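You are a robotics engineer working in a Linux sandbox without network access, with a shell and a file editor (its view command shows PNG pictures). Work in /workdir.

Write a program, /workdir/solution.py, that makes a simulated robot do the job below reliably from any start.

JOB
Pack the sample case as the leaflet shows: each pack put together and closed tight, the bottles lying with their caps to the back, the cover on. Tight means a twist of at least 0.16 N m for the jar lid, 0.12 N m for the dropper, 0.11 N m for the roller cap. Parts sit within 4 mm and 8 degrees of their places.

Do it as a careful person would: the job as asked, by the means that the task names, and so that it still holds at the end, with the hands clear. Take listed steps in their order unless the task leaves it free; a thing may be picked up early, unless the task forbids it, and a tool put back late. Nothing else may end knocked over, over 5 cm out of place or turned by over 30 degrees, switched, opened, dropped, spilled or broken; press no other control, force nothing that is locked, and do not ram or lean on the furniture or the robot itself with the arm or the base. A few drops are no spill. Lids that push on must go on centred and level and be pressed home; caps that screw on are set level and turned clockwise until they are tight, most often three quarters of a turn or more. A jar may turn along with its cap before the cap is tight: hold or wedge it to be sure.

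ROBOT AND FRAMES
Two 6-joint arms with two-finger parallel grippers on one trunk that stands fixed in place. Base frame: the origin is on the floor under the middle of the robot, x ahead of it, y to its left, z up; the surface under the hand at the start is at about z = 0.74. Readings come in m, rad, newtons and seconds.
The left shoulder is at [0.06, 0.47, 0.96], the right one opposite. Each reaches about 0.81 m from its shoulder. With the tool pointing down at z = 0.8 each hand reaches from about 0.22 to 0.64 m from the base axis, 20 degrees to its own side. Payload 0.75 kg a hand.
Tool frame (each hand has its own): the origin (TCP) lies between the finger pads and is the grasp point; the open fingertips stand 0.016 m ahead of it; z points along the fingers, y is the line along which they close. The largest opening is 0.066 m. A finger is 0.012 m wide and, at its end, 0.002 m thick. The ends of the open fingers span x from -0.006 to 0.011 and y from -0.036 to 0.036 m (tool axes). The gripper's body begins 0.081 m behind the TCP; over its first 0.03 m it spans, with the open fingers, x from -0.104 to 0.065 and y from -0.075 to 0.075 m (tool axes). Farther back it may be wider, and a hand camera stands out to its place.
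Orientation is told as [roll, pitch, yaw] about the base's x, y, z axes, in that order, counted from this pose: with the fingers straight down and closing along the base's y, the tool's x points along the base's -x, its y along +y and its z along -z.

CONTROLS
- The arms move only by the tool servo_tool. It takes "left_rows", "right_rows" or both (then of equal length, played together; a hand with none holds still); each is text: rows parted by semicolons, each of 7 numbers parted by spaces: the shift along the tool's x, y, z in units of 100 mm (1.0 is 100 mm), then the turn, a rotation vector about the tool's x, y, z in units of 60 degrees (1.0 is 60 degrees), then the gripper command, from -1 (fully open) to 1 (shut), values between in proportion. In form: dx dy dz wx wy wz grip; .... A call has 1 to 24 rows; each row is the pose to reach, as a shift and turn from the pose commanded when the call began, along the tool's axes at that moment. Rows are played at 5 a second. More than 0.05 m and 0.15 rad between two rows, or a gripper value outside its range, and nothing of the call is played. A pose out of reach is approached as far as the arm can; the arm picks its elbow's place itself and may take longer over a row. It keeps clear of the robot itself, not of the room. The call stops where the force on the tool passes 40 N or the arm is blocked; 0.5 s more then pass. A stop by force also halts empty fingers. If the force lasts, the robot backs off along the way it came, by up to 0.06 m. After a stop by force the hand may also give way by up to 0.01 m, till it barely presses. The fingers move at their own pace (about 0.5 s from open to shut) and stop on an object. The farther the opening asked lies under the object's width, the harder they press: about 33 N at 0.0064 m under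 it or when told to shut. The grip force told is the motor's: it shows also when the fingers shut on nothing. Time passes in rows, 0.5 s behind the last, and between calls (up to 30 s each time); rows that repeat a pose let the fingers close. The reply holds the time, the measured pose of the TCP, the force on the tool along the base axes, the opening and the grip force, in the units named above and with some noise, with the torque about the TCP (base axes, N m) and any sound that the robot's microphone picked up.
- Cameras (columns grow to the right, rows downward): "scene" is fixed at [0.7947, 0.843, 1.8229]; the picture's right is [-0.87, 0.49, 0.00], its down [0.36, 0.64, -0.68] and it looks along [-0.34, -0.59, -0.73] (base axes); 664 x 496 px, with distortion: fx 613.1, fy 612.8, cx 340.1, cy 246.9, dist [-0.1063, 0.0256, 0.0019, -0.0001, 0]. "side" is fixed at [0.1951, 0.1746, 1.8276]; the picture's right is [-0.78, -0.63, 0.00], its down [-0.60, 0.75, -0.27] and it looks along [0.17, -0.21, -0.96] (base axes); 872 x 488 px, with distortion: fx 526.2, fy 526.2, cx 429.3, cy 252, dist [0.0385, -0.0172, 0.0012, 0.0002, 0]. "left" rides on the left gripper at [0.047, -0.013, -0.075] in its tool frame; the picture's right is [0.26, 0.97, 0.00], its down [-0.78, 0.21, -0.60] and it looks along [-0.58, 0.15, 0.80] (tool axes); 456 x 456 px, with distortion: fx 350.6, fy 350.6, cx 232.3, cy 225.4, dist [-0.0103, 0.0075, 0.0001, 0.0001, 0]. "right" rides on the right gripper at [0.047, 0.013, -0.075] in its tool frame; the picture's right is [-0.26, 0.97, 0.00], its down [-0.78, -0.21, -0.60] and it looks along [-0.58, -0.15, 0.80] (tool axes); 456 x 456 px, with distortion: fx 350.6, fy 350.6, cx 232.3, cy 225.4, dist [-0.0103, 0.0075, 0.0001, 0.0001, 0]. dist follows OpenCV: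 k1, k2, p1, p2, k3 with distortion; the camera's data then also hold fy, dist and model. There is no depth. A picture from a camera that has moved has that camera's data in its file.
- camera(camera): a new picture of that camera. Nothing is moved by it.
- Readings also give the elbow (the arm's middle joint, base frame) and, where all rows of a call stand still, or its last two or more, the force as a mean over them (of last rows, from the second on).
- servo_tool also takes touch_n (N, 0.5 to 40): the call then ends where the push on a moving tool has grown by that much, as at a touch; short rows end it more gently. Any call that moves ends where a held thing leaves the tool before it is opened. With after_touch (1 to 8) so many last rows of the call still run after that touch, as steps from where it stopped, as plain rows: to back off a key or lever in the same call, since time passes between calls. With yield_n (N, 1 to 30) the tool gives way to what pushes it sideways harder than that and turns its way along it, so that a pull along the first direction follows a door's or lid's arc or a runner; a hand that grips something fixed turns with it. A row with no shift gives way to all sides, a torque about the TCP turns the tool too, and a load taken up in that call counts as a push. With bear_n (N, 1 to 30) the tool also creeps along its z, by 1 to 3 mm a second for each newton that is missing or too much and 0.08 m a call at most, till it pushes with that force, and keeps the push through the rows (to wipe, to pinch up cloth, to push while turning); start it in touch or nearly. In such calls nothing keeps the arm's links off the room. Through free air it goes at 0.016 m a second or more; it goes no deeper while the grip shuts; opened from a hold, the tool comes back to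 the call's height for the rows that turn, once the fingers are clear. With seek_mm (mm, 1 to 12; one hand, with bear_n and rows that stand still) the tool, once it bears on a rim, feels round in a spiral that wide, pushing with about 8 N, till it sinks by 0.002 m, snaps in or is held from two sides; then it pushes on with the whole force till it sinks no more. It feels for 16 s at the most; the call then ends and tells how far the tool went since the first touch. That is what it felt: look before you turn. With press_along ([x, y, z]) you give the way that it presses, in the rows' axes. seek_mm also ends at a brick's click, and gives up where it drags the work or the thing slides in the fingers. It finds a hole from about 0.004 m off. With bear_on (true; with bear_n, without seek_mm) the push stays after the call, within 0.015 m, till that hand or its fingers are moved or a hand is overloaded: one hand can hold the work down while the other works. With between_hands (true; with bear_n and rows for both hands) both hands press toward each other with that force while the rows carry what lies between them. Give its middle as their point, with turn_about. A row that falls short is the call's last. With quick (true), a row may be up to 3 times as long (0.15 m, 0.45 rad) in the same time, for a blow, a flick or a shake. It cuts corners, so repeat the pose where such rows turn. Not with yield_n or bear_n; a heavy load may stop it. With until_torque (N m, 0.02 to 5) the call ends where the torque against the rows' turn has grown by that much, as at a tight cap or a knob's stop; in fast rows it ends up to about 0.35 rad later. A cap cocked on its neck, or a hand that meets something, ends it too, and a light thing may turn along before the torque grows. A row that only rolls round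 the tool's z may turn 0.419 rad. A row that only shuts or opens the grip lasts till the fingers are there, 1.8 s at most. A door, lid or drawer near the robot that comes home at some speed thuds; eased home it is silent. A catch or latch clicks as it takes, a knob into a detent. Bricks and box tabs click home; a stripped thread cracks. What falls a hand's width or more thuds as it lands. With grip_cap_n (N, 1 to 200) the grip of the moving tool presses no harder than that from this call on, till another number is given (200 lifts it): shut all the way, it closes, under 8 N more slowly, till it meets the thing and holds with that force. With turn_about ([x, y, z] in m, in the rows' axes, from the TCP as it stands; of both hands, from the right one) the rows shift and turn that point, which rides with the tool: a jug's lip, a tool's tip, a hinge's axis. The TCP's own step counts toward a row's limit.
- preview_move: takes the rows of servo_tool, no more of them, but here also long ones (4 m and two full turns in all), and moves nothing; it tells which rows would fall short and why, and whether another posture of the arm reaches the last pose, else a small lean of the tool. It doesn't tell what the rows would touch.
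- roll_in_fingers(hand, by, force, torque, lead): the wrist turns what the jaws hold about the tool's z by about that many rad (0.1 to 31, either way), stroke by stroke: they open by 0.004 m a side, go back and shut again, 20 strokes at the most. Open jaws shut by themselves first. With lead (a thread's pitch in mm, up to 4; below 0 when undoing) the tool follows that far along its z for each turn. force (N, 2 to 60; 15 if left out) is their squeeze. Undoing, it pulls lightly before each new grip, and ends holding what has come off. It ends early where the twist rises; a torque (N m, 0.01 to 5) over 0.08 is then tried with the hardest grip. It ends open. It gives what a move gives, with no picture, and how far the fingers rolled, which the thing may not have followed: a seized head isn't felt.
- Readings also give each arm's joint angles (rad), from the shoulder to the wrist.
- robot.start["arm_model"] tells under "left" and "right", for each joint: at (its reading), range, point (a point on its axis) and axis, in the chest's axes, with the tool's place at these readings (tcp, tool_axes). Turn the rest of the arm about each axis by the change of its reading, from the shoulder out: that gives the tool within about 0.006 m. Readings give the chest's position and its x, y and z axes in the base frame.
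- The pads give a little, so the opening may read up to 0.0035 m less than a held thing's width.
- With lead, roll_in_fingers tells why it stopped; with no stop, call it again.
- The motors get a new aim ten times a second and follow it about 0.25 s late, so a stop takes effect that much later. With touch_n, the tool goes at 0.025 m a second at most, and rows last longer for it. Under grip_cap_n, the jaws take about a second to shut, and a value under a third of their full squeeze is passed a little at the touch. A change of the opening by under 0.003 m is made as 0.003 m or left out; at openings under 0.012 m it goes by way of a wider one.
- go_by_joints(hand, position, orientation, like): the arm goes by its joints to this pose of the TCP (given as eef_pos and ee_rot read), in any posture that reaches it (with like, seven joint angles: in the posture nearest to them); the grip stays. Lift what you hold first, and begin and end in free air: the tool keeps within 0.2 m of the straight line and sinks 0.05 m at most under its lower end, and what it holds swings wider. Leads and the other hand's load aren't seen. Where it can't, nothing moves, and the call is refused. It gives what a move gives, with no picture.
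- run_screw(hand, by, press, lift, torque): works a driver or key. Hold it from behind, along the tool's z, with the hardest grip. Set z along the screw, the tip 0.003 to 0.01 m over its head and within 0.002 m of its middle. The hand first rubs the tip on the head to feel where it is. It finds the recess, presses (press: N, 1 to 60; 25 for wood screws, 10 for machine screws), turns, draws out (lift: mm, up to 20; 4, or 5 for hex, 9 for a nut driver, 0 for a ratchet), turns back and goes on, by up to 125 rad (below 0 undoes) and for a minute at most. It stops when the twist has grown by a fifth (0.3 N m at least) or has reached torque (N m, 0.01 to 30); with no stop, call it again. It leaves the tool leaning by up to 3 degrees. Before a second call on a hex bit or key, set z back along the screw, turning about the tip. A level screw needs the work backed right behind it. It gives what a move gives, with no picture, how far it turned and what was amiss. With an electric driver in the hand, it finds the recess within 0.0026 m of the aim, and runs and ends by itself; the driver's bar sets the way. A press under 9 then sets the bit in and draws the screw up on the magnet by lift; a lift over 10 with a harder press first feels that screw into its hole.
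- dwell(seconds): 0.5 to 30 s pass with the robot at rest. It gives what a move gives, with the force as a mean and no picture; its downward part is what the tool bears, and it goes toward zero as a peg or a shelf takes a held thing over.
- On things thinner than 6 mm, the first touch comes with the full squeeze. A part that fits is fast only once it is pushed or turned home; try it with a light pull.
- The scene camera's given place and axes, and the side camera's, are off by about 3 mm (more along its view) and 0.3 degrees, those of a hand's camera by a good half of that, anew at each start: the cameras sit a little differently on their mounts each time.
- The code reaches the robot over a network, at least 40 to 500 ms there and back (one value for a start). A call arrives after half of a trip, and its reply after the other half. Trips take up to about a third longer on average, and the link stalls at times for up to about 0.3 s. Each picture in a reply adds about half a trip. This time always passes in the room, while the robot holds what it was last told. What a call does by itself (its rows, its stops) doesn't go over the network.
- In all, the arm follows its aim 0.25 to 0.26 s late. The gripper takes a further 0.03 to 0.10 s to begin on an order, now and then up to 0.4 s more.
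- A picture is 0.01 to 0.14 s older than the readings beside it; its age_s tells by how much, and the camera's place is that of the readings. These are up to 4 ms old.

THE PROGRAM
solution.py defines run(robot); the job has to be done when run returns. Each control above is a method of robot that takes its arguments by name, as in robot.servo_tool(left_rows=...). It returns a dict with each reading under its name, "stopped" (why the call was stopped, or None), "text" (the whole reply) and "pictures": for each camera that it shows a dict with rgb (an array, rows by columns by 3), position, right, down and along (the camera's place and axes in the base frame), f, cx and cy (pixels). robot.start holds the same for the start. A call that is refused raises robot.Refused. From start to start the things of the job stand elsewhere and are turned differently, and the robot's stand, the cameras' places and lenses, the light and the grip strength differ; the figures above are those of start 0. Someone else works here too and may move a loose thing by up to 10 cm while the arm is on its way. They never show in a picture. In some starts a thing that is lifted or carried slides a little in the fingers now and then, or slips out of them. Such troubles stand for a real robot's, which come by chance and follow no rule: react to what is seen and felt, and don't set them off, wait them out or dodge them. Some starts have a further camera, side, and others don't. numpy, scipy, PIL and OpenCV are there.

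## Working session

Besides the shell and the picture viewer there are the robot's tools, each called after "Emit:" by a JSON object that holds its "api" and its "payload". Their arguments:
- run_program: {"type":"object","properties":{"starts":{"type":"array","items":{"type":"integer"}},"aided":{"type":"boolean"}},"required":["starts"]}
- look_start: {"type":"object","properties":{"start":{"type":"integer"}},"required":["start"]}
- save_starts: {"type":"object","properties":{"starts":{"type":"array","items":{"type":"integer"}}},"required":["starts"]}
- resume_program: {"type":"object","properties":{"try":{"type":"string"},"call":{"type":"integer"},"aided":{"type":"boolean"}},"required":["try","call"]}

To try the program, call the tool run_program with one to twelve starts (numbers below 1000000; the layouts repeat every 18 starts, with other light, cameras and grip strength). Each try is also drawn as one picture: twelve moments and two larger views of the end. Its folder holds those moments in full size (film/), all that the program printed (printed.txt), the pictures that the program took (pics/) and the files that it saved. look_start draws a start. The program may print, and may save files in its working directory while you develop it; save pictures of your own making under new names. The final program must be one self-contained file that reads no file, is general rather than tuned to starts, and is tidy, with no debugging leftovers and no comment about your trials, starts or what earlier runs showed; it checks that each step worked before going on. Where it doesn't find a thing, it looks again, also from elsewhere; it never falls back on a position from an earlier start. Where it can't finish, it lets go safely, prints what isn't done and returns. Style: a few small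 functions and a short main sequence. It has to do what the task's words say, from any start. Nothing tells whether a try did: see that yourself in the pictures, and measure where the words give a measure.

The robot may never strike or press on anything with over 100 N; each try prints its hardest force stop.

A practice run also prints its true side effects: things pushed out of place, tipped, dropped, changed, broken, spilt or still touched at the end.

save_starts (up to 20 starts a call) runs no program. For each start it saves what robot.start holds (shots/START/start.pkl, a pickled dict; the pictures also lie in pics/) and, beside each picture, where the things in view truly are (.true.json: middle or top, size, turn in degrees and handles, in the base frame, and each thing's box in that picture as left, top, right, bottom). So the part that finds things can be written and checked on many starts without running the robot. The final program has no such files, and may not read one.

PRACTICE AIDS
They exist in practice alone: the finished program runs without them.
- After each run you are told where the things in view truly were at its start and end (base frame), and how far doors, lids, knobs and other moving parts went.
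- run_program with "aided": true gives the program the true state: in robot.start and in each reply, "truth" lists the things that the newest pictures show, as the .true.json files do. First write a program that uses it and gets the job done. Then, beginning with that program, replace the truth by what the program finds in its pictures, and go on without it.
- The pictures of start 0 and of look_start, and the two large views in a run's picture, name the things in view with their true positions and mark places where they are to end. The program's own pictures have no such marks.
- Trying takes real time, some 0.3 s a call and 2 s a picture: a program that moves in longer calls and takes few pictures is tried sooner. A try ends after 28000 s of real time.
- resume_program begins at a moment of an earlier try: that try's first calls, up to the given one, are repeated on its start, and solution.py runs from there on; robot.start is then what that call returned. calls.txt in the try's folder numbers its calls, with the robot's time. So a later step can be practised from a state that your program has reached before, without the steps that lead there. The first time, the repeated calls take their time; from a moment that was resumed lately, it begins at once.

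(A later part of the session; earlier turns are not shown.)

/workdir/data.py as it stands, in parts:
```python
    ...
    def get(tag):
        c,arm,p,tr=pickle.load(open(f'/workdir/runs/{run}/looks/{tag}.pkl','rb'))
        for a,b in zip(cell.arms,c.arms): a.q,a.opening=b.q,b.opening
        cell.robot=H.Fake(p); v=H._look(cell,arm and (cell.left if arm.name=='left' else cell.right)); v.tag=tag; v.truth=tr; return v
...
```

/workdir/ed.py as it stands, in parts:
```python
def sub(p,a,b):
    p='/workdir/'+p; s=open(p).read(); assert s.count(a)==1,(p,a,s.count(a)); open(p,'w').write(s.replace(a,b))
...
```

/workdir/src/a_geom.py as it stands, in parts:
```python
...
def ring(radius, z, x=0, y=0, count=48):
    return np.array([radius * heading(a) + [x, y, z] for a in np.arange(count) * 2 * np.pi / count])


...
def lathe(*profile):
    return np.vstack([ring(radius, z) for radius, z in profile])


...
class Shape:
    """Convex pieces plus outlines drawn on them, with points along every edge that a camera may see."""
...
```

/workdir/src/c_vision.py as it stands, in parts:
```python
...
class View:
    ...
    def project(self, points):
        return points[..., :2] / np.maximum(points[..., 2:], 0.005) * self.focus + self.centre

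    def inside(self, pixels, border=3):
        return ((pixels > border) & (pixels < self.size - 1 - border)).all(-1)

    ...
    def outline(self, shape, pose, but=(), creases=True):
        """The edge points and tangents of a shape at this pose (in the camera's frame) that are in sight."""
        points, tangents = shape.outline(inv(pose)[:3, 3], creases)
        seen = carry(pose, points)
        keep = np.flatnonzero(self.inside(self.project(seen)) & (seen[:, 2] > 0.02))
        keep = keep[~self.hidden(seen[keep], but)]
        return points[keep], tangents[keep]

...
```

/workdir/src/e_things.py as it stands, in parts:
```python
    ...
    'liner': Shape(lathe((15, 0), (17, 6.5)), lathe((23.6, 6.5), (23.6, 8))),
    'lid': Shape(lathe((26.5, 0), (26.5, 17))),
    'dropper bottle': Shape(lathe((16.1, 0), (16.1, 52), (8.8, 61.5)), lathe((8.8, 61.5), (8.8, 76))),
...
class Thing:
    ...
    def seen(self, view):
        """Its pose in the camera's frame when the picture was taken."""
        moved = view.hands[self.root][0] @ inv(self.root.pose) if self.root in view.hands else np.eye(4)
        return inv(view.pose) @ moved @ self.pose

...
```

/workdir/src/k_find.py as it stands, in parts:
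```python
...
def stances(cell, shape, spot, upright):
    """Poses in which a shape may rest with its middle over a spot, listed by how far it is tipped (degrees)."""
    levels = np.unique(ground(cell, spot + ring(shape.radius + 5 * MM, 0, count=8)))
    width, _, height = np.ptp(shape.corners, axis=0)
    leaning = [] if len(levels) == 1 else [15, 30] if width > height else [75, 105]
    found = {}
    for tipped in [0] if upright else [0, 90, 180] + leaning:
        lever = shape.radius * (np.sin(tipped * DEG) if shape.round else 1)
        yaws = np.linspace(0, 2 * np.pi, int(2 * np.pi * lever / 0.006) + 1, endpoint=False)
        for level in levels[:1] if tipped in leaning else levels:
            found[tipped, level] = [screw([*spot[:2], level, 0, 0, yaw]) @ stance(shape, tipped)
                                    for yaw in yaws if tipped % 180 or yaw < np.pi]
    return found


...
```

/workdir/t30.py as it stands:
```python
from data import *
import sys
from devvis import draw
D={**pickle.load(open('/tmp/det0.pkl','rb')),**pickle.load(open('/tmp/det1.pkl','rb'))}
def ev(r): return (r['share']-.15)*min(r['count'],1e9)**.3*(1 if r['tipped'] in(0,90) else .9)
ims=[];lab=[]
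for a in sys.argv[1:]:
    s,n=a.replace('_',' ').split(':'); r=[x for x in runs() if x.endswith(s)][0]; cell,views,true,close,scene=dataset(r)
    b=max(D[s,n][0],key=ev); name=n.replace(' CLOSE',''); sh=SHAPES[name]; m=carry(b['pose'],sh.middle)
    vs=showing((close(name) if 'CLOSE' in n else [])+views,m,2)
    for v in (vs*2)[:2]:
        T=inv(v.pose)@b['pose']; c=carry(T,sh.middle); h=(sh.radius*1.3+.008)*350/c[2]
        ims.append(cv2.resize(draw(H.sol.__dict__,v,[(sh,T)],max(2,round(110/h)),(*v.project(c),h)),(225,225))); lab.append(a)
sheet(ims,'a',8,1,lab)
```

View /workdir/view/a.png

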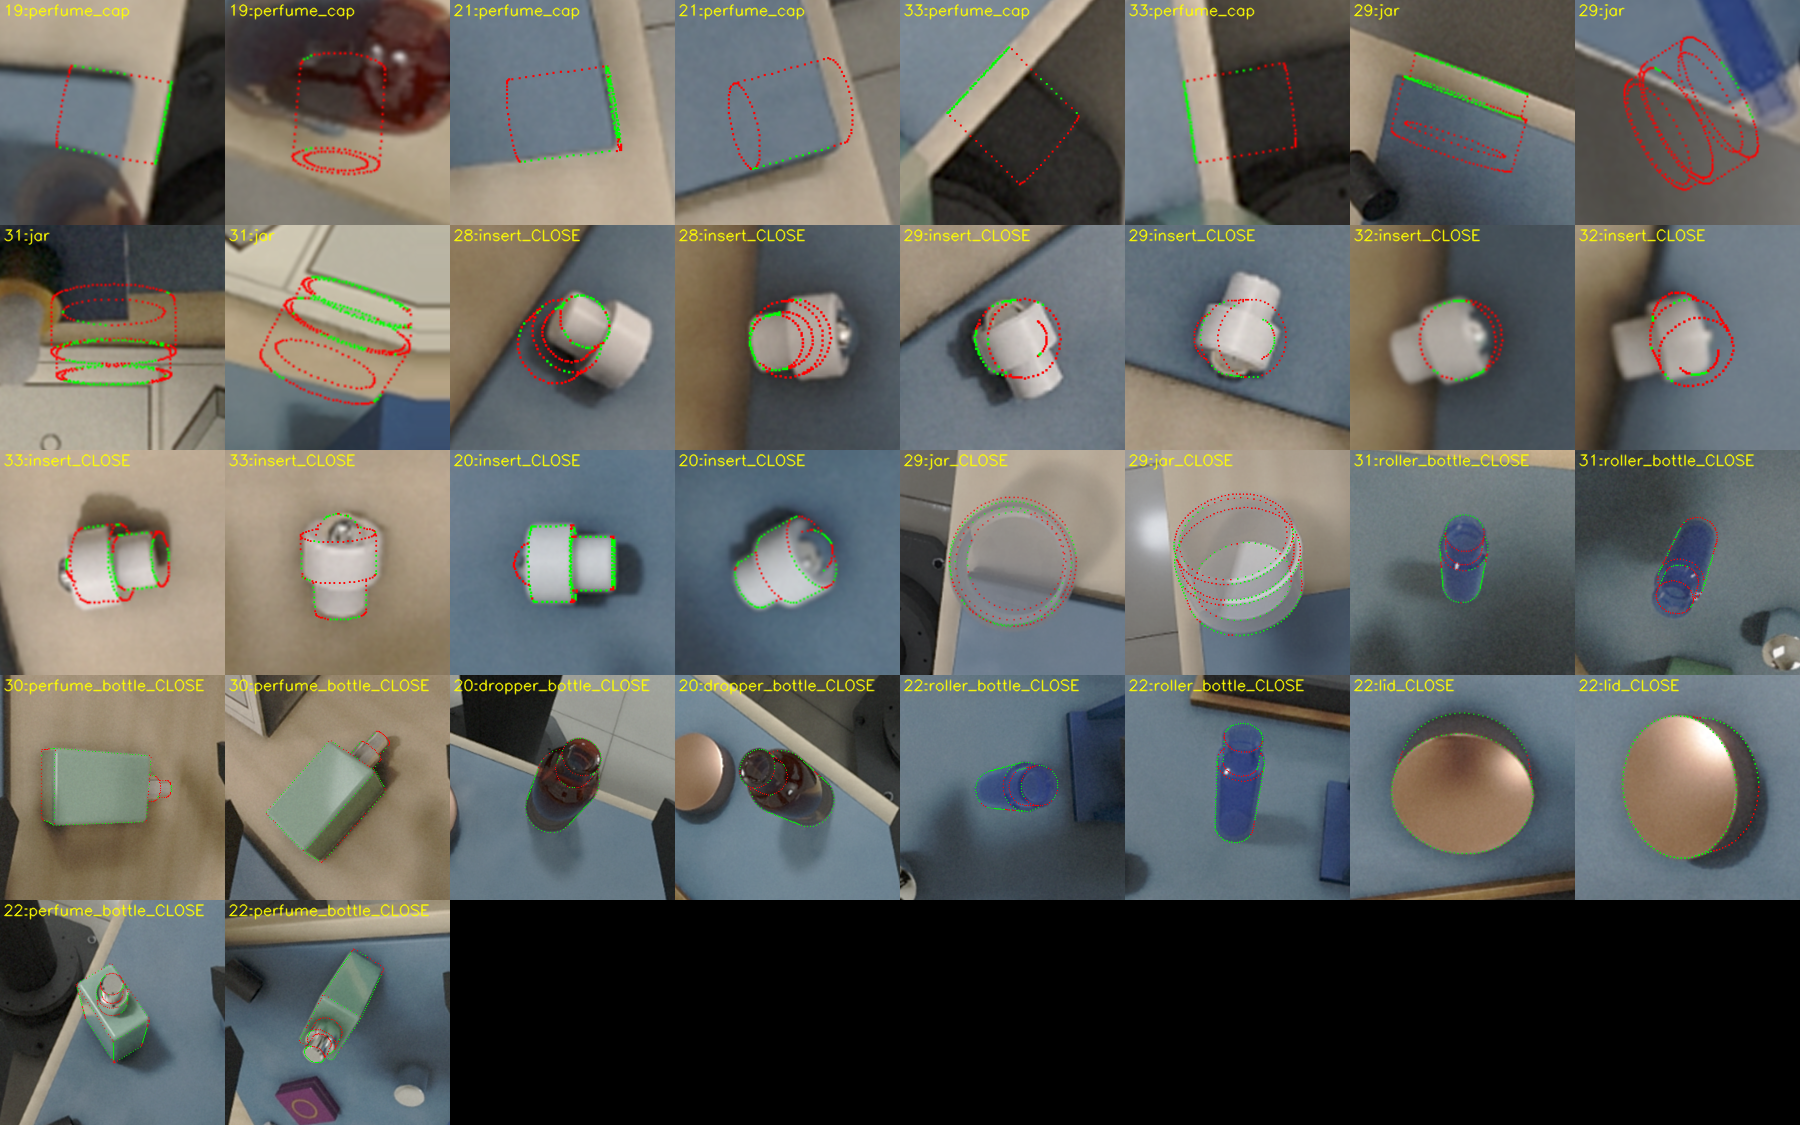

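```bash
cd /workdir && python3 - <<'P'
from ed import *
sub('src/c_vision.py','''        keep = np.flatnonzero(self.inside(self.project(seen)) & (seen[:, 2] > 0.02))
''','''        keep = np.unique((self.project(seen) / 3).round() @ [1, 1j], return_index=True)[1]
        keep = np.sort(keep[self.inside(self.project(seen[keep])) & (seen[keep, 2] > 0.02)])
''')
sub('src/k_find.py',"int(2 * np.pi * lever / 0.006) + 1","int(2 * np.pi * lever / min(0.006, shape.radius / 4)) + 1")
sub('src/e_things.py',"Shape(lathe((26.5, 0), (26.5, 17))),","Shape(lathe((26.5, 0), (26.5, 17)), marks=[ring(24.3, 0)]),")
sub('t29.py',"return (r['share']-.15)*min(r['count'],1e9)**.3*(1 if r['tipped'] in(0,90) else .9)","return (r['share']-.1)*r['count']**.5*{0:1,90:1,180:.8}.get(r['tipped'],.9)")
sub('t30.py',"return (r['share']-.15)*min(r['count'],1e9)**.3*(1 if r['tipped'] in(0,90) else .9)","return (r['share']-.1)*r['count']**.5*{0:1,90:1,180:.8}.get(r['tipped'],.9)")
P
(python3 t24.py 0 > /tmp/0.txt & python3 t24.py 1; wait; echo; python3 t29.py | cut -c1-460)
```

```text
038_start20 50 038_start22 50 038_start24 48 038_start26 45 039_start27 48 039_start29 41 039_start31 50 039_start33 46 039_start35 42 
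hanger true [0.31 0.33 0.39] false [0.09 0.11 0.15] t 2.3 []
hanger CLOSE true [0.27 0.33 0.35] false [0. 0. 0.] t 0.3 []
cup true [0.6  0.68 0.75] false [0.22 0.24 0.33] t 3.2 []
cup CLOSE true [0.68 0.74 0.76] false [0.23 0.29 0.48] t 0.4 []
compact true [0.56 0.59 0.63] false [0.07 0.16 0.19] t 2.6 []
compact CLOSE true [0.49 0.59 0.63] false [0.48 0.55 0.63] t 0.8 []
dropper bottle true [0.26 0.39 0.48] false [0.09 0.12 0.18] t 1.8 []
dropper bottle CLOSE true [0.37 0.4  0.44] false [0.16 0.2  0.27] t 1.0 []
roller bottle true [0.28 0.32 0.34] false [0.14 0.16 0.23] t 1.2 []
roller bottle CLOSE true [0.26 0.28 0.32] false [0.24 0.27 0.32] t 0.5 []
perfume bottle true [0.35 0.37 0.4 ] false [0.1  0.14 0.21] t 3.5 ['30:d21 a179 t90 s0.32 v4 (true s0.36 v3)']
perfume bottle CLOSE true [0.31 0.36 0.41] false [0.13 0.23 0.28] t 1.8 []
liner true [0.7  0.84 0.88] false [0.24 0.27 0.33] t 2.9 []
liner CLOSE true [0.82 0.87 0.9 ] false [0.25 0.3  0.4 ] t 0.4 []
lid true [0.58 0.61 0.64] false [0.26 0.27 0.32] t 3.1 []
lid CLOSE true [0.53 0.61 0.66] false [0.41 0.42 0.43] t 0.4 []
roller cap true [0.34 0.46 0.56] false [0.13 0.15 0.17] t 1.0 []
roller cap CLOSE true [0.33 0.48 0.57] false [0.11 0.16 0.26] t 0.3 ['22:d6 a4 t90 s0.26 v4 (min d 6)']
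cover true [0.27 0.3  0.35] false [0.14 0.2  0.29] t 5.3 ['27:d22 a0 t0 s0.30 v1 (min d 22)']
cover CLOSE true [0.2  0.31 0.36] false [0.16 0.19 0.25] t 1.7 ['21:d8 a4 t0 s0.25 v4 (true s0.23 v4)']
insert true [0.26 0.3  0.37] false [0.14 0.17 0.46] t 2.3 ['24:d3 a90 t0 s0.19 v4 (min d 3)', '26:d10 a175 t90 s0.33 v1 (min d 4)', '28:d8 a14 t105 s0.26 v2 (min d 4)', '29:d861 a77 t105 s0.15 v1 (min d 791)', '33:d4 a72 t0 s0.20 v3 (min d 3)']
insert CLOSE true [0.37 0.38 0.43] false [0.19 0.21 0.25] t 0.4 ['33:d3 a59 t90 s0.20 v4 (min d 2)']
perfume cap true [0.26 0.33 0.4 ] false [0.2  0.36 0.43] t 3.6 ['32:d260 a144 t90 s0.20 v2 (min d 233)']
perfume cap CLOSE true [0.36 0.43 0.44] false [0.33 0.36 0.38] t 0.4 []
jar true [0.17 0.24 0.27] false [0.15 0.19 0.31] t 5.2 ['29:d844 a104 t90 s0.31 v2 (true s0.17 v1)']
jar CLOSE true [0.22 0.27 0.31] false [0.17 0.19 0.29] t 0.8 ['29:d2 a29 t15 s0.26 v3 (min d 2)']
```

```bash
cd /workdir && ls && wc -l src/*.py && cat src/a_geom.py src/b_kin.py
```

```text
__pycache__
cal005.pkl
casefits.pkl
collect1.py
crops.py
data.py
devrob.py
devvis.py
dims.py
dry.py
dry.txt
ed.py
exp.py
exp_cap.py
exp_jar.py
expbase.py
fitkin.py
harness.py
kin.py
last.sh
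lib_dev.py
looks.py
off.py
p1.py
pics
plot.py
rect.py
runs
sfm.py
shots
solution.py
src
start0
t1.py
t10.py
t11.py
t12.py
t13.py
t14.py
t15.py
t16.py
t17.py
t18.py
t19.py
t2.py
t20.py
t21.py
t22.py
t23.py
t24.py
t25.py
t26.py
t27.py
t28.py
t29.py
t3.py
t30.py
t4.py
t5.py
t6.py
t7.py
t8.py
t9.py
view
  154 src/a_geom.py
   77 src/b_kin.py
  138 src/c_vision.py
  169 src/d_arm.py
   79 src/e_things.py
  131 src/f_cell.py
  124 src/g_calib.py
   74 src/h_measure.py
  269 src/i_skills.py
  241 src/j_joints.py
  190 src/k_find.py
   30 src/l_job.py
 1676 total
"""Packs the sample case as its leaflet shows, with two arms and their hand cameras.

Everything is found by fitting the edges of known shapes to pictures. The arms and their cameras are
first calibrated on the case; each grasp, joint and placement is then measured again at close range.
"""
import itertools
from collections import namedtuple
from contextlib import contextmanager
from functools import lru_cache

import cv2
import numpy as np
from scipy.optimize import least_squares
from scipy.spatial import ConvexHull
from scipy.spatial.distance import cdist
from scipy.spatial.transform import Rotation

MM, DEG = 0.001, np.pi / 180
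X, Y, Z = np.eye(3)
norm, inv = np.linalg.norm, np.linalg.inv


class Trouble(Exception):
    """A step did not work; it may be tried again."""


# ---------------------------------------------------------------- poses (4 x 4 matrices)

def screw(step):
    """The pose that shifts by step[:3] and turns by the rotation vector step[3:]."""
    pose = np.eye(4)
    pose[:3, :3] = cv2.Rodrigues(np.array(step[3:], float))[0]
    pose[:3, 3] = step[:3]
    return pose


def unscrew(pose):
    return np.r_[pose[:3, 3], Rotation.from_matrix(pose[:3, :3]).as_rotvec()]


def small_step(a, b):
    """The step from pose a to the nearby pose b, in a's axes."""
    m = a[:3, :3].T @ b[:3, :3]
    return np.r_[(b[:3, 3] - a[:3, 3]) @ a[:3, :3], np.array([m[2, 1] - m[1, 2], m[0, 2] - m[2, 0], m[1, 0] - m[0, 1]]) / 2]


def shift(by):
    pose = np.eye(4)
    pose[:3, 3] = by
    return pose


def turn(by):
    return screw([0, 0, 0, *by])


def frame(origin, z, y):
    """The pose at origin with this z axis and its y axis as near to y as may be."""
    pose = shift(origin)
    pose[:3, 2] = unit(z)
    pose[:3, 0] = unit(np.cross(y, z))
    pose[:3, 1] = np.cross(pose[:3, 2], pose[:3, 0])
    return pose


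def carry(pose, points):
    return np.asarray(points) @ pose[:3, :3].T + pose[:3, 3]


def unit(vector):
    return np.asarray(vector) / (norm(vector, axis=-1, keepdims=True) + 1e-12)


def angle(a, b):
    return np.arccos(np.clip(unit(a) @ unit(b), -1, 1))


def heading(azimuth):
    return np.array([np.cos(azimuth), np.sin(azimuth), 0.0])


def between(a, b, share):
    return a @ screw(unscrew(inv(a) @ b) * share)


# ---------------------------------------------------------------- shapes (sizes given in mm)

def ring(radius, z, x=0, y=0, count=48):
    return np.array([radius * heading(a) + [x, y, z] for a in np.arange(count) * 2 * np.pi / count])


def rectangle(length, width, z, x=0, y=0):
    return np.array([[x + i * length / 2, y + j * width / 2, z] for i, j in ((1, 1), (-1, 1), (-1, -1), (1, -1))])


def lathe(*profile):
    return np.vstack([ring(radius, z) for radius, z in profile])


def block(length, width, foot, top, x=0, y=0):
    return np.vstack([rectangle(length, width, z, x, y) for z in (foot, top)])


def hull_edges(hull):
    """Each edge of a convex hull as (start, end, normal of one face, normal of the other)."""
    normals = hull.equations[:, :3]
    return [(*hull.points[np.delete(corners, k)], normals[i], normals[j])
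            for i, corners in enumerate(hull.simplices) for k, j in enumerate(hull.neighbors[i])
            if j > i and normals[i] @ normals[j] < 0.9999]


class Shape:
    """Convex pieces plus outlines drawn on them, with points along every edge that a camera may see."""

    def __init__(self, *pieces, marks=(), step=2.0, clear=False, cut=-np.inf):
        hulls = [ConvexHull(np.asarray(piece) * MM) for piece in pieces]
        self.planes = [np.unique(hull.equations.round(7), axis=0) for hull in hulls]
        self.corners = np.vstack([hull.points[hull.vertices] for hull in hulls])
        self.middle = (self.corners.min(0) + self.corners.max(0)) / 2
        self.radius = norm(self.corners - self.middle, axis=1).max()
        self.pieces, self.clear = pieces, clear
        self.round = self.distance(carry(turn(Z * 0.3), self.corners)).max() < 0.3 * MM
        edges = [edge for hull in hulls for edge in hull_edges(hull)]
        edges += [(a * MM, b * MM, Z, -Z) for mark in marks for a, b in zip(mark, np.roll(mark, 1, 0))]
        samples = []
        for a, b, one, other in edges:
            count = max(1, round(norm(b - a) / (step * MM)))
            samples += [(a + (b - a) * (k + 0.5) / count, b - a, one, other) for k in range(count)]
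        samples = np.array([row for row in samples if row[0][2] > cut * MM])
        self.points, self.tangents, self.faces = samples[:, 0], unit(samples[:, 1]), samples[:, 2:]
        self.sharp = (self.faces[:, 0] * self.faces[:, 1]).sum(1) < 0.45
        self.skin = self.points[np.unique((self.points / (self.radius / 4)).round(), axis=0, return_index=True)[1]]

    def distance(self, points):
        """About how far the points lie outside the shape (below zero inside)."""
        return np.min([(points @ p[:, :3].T + p[:, 3]).max(-1) for p in self.planes], axis=0)

    def hides(self, points, eye, margin):
        """Which points cannot be seen from eye, with the shape grown by margin."""
        hidden = np.zeros(len(points), bool)
        for planes in self.planes:
            start = points @ planes[:, :3].T + planes[:, 3] - margin
            rate = (eye - points) @ planes[:, :3].T + 1e-12
            cross = -start / rate
            enter = np.where(rate < 0, cross, 0).max(1, initial=0)
            hidden |= enter < np.where(rate > 0, cross, 1).min(1, initial=1)
        return hidden

    def outline(self, eye, creases=True):
        """Points and tangents of the silhouettes and creases that show from eye."""
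        front = np.einsum('nkj,nj->nk', self.faces, eye - self.points) > 0
        shown = np.flatnonzero((front[:, 0] != front[:, 1]) | (creases & self.sharp & front[:, 0]))
        shown = shown if self.clear else shown[~self.hides(self.points[shown], eye, -0.2 * MM)]
        return self.points[shown], self.tangents[shown]


# ---------------------------------------------------------------- the arms' geometry

UPPER_ARM, FOREARM, HAND = np.array([0.05955, 0, 0.3]), 0.3, 0.2
LOWEST = np.array([-1.9, -1.815, -1.2, -3.054, 0.15, -3.054])
HIGHEST = np.array([1.9, 1.222, 1.536, 3.054, 2.199, 3.054])
TO_ELBOW, TO_WRIST, TO_TOOL = shift(UPPER_ARM), shift(X * FOREARM), frame(X * HAND, X, Y)
DOWN = frame([0, 0, 0], -Z, Y)


def links(q):
    """The poses of upper arm, forearm and tool, seen from the shoulder."""
    upper = turn(Z * q[0]) @ turn(Y * q[1])
    fore = upper @ TO_ELBOW @ turn(Y * q[2])
    return upper, fore, fore @ TO_WRIST @ turn(X * q[3]) @ turn(Y * q[4]) @ turn(X * q[5]) @ TO_TOOL


def posture(pose):
    """The joint angles, wrist bent forward, that put the tool there, seen from the shoulder; None if it is too far."""
    wrist = pose[:3, 3] - pose[:3, 2] * HAND
    far, upper = norm(wrist), norm(UPPER_ARM)
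    if not 0.1 < far < upper + FOREARM:
        return None
    rise = np.arcsin(wrist[2] / far)
    waist = np.arctan2(wrist[1], wrist[0])
    shoulder = angle(UPPER_ARM, X) - rise - np.arccos((upper ** 2 + far ** 2 - FOREARM ** 2) / (2 * upper * far))
    slope = np.arccos((FOREARM ** 2 + far ** 2 - upper ** 2) / (2 * FOREARM * far)) - rise
    m = (turn(Z * waist) @ turn(Y * slope))[:3, :3].T @ pose[:3, :3] @ TO_TOOL[:3, :3].T
    return np.array([waist, shoulder, slope - shoulder, np.arctan2(m[1, 0], -m[2, 0]),
                     np.arccos(np.clip(m[0, 0], -1, 1)), np.arctan2(m[0, 1], m[0, 2])])


def jacobian(q):
    """The step of the tool, in its own axes, for a turn of each joint."""
    tool = links(q)[2]
    return np.array([small_step(tool, links(q + 1e-5 * joint)[2]) for joint in np.eye(6)]).T / 1e-5


def sag_and_slack(q):
    """How far each soft joint hangs off its command, and how far its friction lets it trail to either side."""
    upper, fore, tool = links(q)
    outward = heading(q[0])
    load = (9.05 * fore[:3, 3] + 12.5 * carry(fore, X * FOREARM) + 0.7 * tool[:3, 2]) @ outward
    sag = [0, 3.18 * load, 6 * fore[:3, 0] @ outward, 0, 0, 0]
    return np.array(sag) / 1000, np.array([2.2, 10 + 1.1 * load, 4.5, 2.5, 3, 3]) / 1000


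def finger(side, back):
    """The corners (mm) of a shut finger, from its tip back to the sections given as (z, x from, x to, y from, y to)."""
    sections = [(16.4, -1.6, 8.4, 0.2, 2.0), (-39, -21.1, 19.5, 5.4, 25.8), *back]
    return np.array([(x, side * y, z) for z, x0, x1, y0, y1 in sections for x in (x0, x1) for y in (y0, y1)])


def finger_balls():
    """Balls (x, y, z, radius) that fill the shut finger on the side of +y."""
    rows = []
    for z, count in ((15.5, 4), (12, 4), (8, 4), (3, 3), (-4, 3), (-13, 3), (-25, 2), (-41, 2), (-62, 3)):
        x0, x1, y0, y1 = (np.interp(-z, (-16.4, 39, 62), ends) for ends in
                          ((-1.6, -21, -32), (8.4, 19.5, 32), (0.2, 5.4, 6), (2, 26, 28)))
        radius = (y1 - y0) / 2
        rows += [(x, y0 + radius, z, radius) for x in np.linspace(x0 + radius, x1 - radius, count)]
    return np.array(rows) * MM


PADS = np.array([3, 0, 10]) * MM
FINGER_TIPS = [Shape(finger(side, []), step=1.5, cut=-30) for side in (1, -1)]
FINGERS = [Shape(finger(side, []), finger(side, [(-52, -28, 31, 5.5, 28), (-76, -32, 30, 6, 28)])[4:], step=9)
           for side in (1, -1)]
PALM = Shape(block(60, 154, -114, -76), block(84, 84, -230, -114), block(80, 46, -150, -90, x=-76), step=30)
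FINGER_BALLS = finger_balls()
PALM_BALLS = np.array([(x, y, -96, 21) for x in (-12, 12) for y in (-60, -36, -12, 12, 36, 60)]
                      + [(53, y, -82, 15) for y in (-13, 13)] + [(-86, y, -118, 29) for y in (-5, 5)]
                      + [(-45, 0, -122, 20), (0, 0, -130, 36), (0, 0, -165, 45), (0, 0, -200, 45)]) * MM
FOREARM_BALLS = np.array([(x, 0, 0, 45) for x in np.arange(0, 300, 50)]) * MM
CAMERA = {side: frame([0.0474, -0.0126 * side, -0.0758 + 0.0006 * side], [-0.5767, 0.1531 * side, 0.8025],
                      [-0.7756, 0.2059 * side, -0.5967]) for side in (1, -1)}
```

```bash
cd /workdir && cat src/c_vision.py
```

```text
# ---------------------------------------------------------------- pictures

def sample(image, pixels):
    """The image at these (column, row) places, zero outside it."""
    flat = pixels.reshape(-1, 2).astype(np.float32)
    grid = np.pad(flat, ((0, -len(flat) % 1024 + 1024), (0, 0))).reshape(-1, 1024, 2)
    values = cv2.remap(image, grid, None, cv2.INTER_LINEAR).reshape(-1, image.shape[2])
    return values[:len(flat)].reshape(*pixels.shape[:-1], image.shape[2])


class View:
    """An undistorted picture with its edges, and the pose that its camera was said to have."""

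    def __init__(self, picture):
        self.focus = np.array([picture['f'], picture.get('fy', picture['f'])])
        self.centre = np.array([picture['cx'], picture['cy']])
        matrix = np.r_[np.c_[np.diag(self.focus), self.centre], [Z]]
        self.size = np.array(picture['rgb'].shape[1::-1])
        maps = cv2.initUndistortRectifyMap(matrix, np.array(picture.get('dist', np.zeros(5)), float), None, matrix,
                                           tuple(map(int, self.size)), cv2.CV_32FC1)
        self.rgb = cv2.remap(np.uint8(picture['rgb']), *maps, cv2.INTER_CUBIC, borderMode=cv2.BORDER_REPLICATE)
        self.told = frame(picture['position'], picture['along'], picture['down'])
        self.pose = self.told
        self.blockers = []

    @lru_cache(8)
    def tensor(self):
        """The products of the colour gradients at each pixel, and the level under which they are faint."""
        rgb = cv2.GaussianBlur(np.float32(self.rgb), (0, 0), 0.7)
        across, down = (cv2.Scharr(rgb, -1, *order, scale=1 / 32) for order in ((1, 0), (0, 1)))
        faint = (2.5 + 0.025 * cv2.blur(rgb.mean(2), (9, 9))) ** 2
        return np.dstack([(across * across).sum(2), (across * down).sum(2), (down * down).sum(2), faint])

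    @lru_cache(40)
    def flow(self, blur):
        """How clearly there is an edge at each pixel, in thousandths, as a vector at twice the angle of its normal."""
        xx, xy, yy, faint = np.moveaxis(self.tensor(), -1, 0)
        return np.int16(1000 * cv2.GaussianBlur(np.dstack([xx - yy, 2 * xy]) / (xx + yy + faint)[..., None], (0, 0), blur))

    def project(self, points):
        return points[..., :2] / np.maximum(points[..., 2:], 0.005) * self.focus + self.centre

    def inside(self, pixels, border=3):
        return ((pixels > border) & (pixels < self.size - 1 - border)).all(-1)

    def normals(self, points, tangents):
        """The directions in the picture across edges that are given in the camera's frame."""
        along = tangents[..., :2] * points[..., 2:] - points[..., :2] * tangents[..., 2:]
        return unit(along[..., ::-1] * [1, -1])

    def hidden(self, points, but=(), extra=0.0):
        """Which points (in the camera's frame) lie behind known things other than these, grown by extra."""
        hidden = np.zeros(len(points), bool)
        for owner, shape, pose, margin in self.blockers if len(points) else ():
            middle = carry(pose, shape.middle)
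            share = np.clip(points @ middle / (points ** 2).sum(1), 0, 1)
            near = norm(points * share[:, None] - middle, axis=1) < shape.radius + 0.005
            if owner not in but and near.any():
                back = inv(pose)
                hidden[near] |= shape.hides(carry(back, points[near]), back[:3, 3], margin + extra)
        return hidden

    def outline(self, shape, pose, but=(), creases=True):
        """The edge points and tangents of a shape at this pose (in the camera's frame) that are in sight."""
        points, tangents = shape.outline(inv(pose)[:3, 3], creases)
        seen = carry(pose, points)
        keep = np.unique((self.project(seen) / 3).round() @ [1, 1j], return_index=True)[1]
        keep = np.sort(keep[self.inside(self.project(seen[keep])) & (seen[keep, 2] > 0.02)])
        keep = keep[~self.hidden(seen[keep], but)]
        return points[keep], tangents[keep]

    def agreement(self, outline, poses, blur):
        """For each pose, the sum over the outline of how clearly the picture has an edge along it (0 to 1 each)."""
        points = outline[0] @ np.swapaxes(poses[..., :3, :3], -1, -2) + poses[..., None, :3, 3]
        first = poses.reshape(-1, 4, 4)[poses.size // 32]
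        u, v = self.normals(carry(first, outline[0]), outline[1] @ first[:3, :3].T).T
        return np.tensordot(sample(self.flow(blur), self.project(points)), np.c_[u * u - v * v, 2 * u * v] / 1000)

    def edges(self, outline, pose, reach):
        """How far (pixels) the picture's edges lie off the outline, their weights, the rates by a step of pose,
        and how many points match, less those that do so only because they all run one way."""
        points = carry(pose, outline[0])
        normals = self.normals(points, outline[1] @ pose[:3, :3].T)
        steps = np.arange(-np.ceil(reach) - 1, np.ceil(reach) + 2)
        across = self.project(points)[:, None] + steps[:, None] * normals[:, None]
        aside = (normals[:, ::-1] * [1, -1])[:, None]
        xx, xy, yy, faint = np.moveaxis(sum(sample(self.tensor(), across + k * aside) for k in (-1, 0, 1)) / 3, -1, 0)
        u, v = normals.T[..., None]
        power = np.maximum(u * u * xx + 2 * u * v * xy + v * v * yy, 1e-6)
        clearness = np.maximum(2 * power - xx - yy, 0) / (xx + yy + faint + 1e-6)
        before, peak, after = (np.log(power)[:, k:len(steps) - 2 + k] for k in range(3))
        offsets = steps[1:-1] + (after - before) / np.maximum(2 * (2 * peak - before - after), 1e-6)
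        weights = clearness[:, 1:-1] ** 2 * np.exp(-2 * (offsets / reach) ** 2) * ((peak > before) & (peak >= after))
        best = np.arange(len(points)), weights.argmax(1)
        pull = normals * self.focus / points[:, 2:]
        pull = np.c_[pull, -(pull * points[:, :2]).sum(1) / points[:, 2]] @ pose[:3, :3]
        weights = weights[best]
        one_way = abs((weights - weights.sum() / max(len(weights), 1)) @ (normals @ [1, 1j]) ** 2)
        return np.clip(offsets[best], -reach, reach), weights, np.c_[pull, np.cross(outline[0], pull)], weights.sum() - one_way


class Sight(namedtuple('Sight', 'view shape but creases', defaults=[(), True])):
    """A shape in a picture; the things listed in `but` do not hide it."""

    def outline(self, pose):
        return self.view.outline(self.shape, pose, self.but, self.creases)


Fit = namedtuple('Fit', 'x spread match count information')


def fit(sights, place, spread, reaches=(6, 6, 4, 3, 2, 2, 2), x=None, worth=np.inf):
    """Finds the x, near zero within spread, for which the shapes at the poses place(x) best lie on the edges.

    Neighbouring edge points err alike, so all of a sight's points count for `worth` separate ones at the most.
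    """
    spread = np.asarray(spread, float)
    x = np.zeros(len(spread)) if x is None else np.array(x, float)
    free = np.flatnonzero(spread)
    for count, reach in enumerate(reaches):
        poses = place(x)
        if count % 3 == 0:
            outlines = [sight.outline(pose) for sight, pose in zip(sights, poses)]
            nudged = [place(x + 1e-5 * np.eye(len(x))[i]) for i in free]
            rates = [np.array([small_step(pose, n[k]) for n in nudged]).T / 1e-5 for k, pose in enumerate(poses)]
        information, gradient, match = np.diag(spread[free] ** -2.0), -x[free] / spread[free] ** 2, []
        for sight, outline, pose, rate in zip(sights, outlines, poses, rates):
            offsets, weights, pull, matched = sight.view.edges(outline, pose, reach)
            match.append(matched)
            pull, weights = pull @ rate, weights / (1 + weights.sum() / worth)
            information += pull.T @ (pull * weights[:, None])
            gradient += pull.T @ (weights * offsets)
        x[free] += np.linalg.solve(information, gradient)
    left = np.zeros(len(x))
    left[free] = np.sqrt(np.diag(inv(information)))
    return Fit(x, left, np.array(match), np.array([len(o[0]) for o in outlines]), information)
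```

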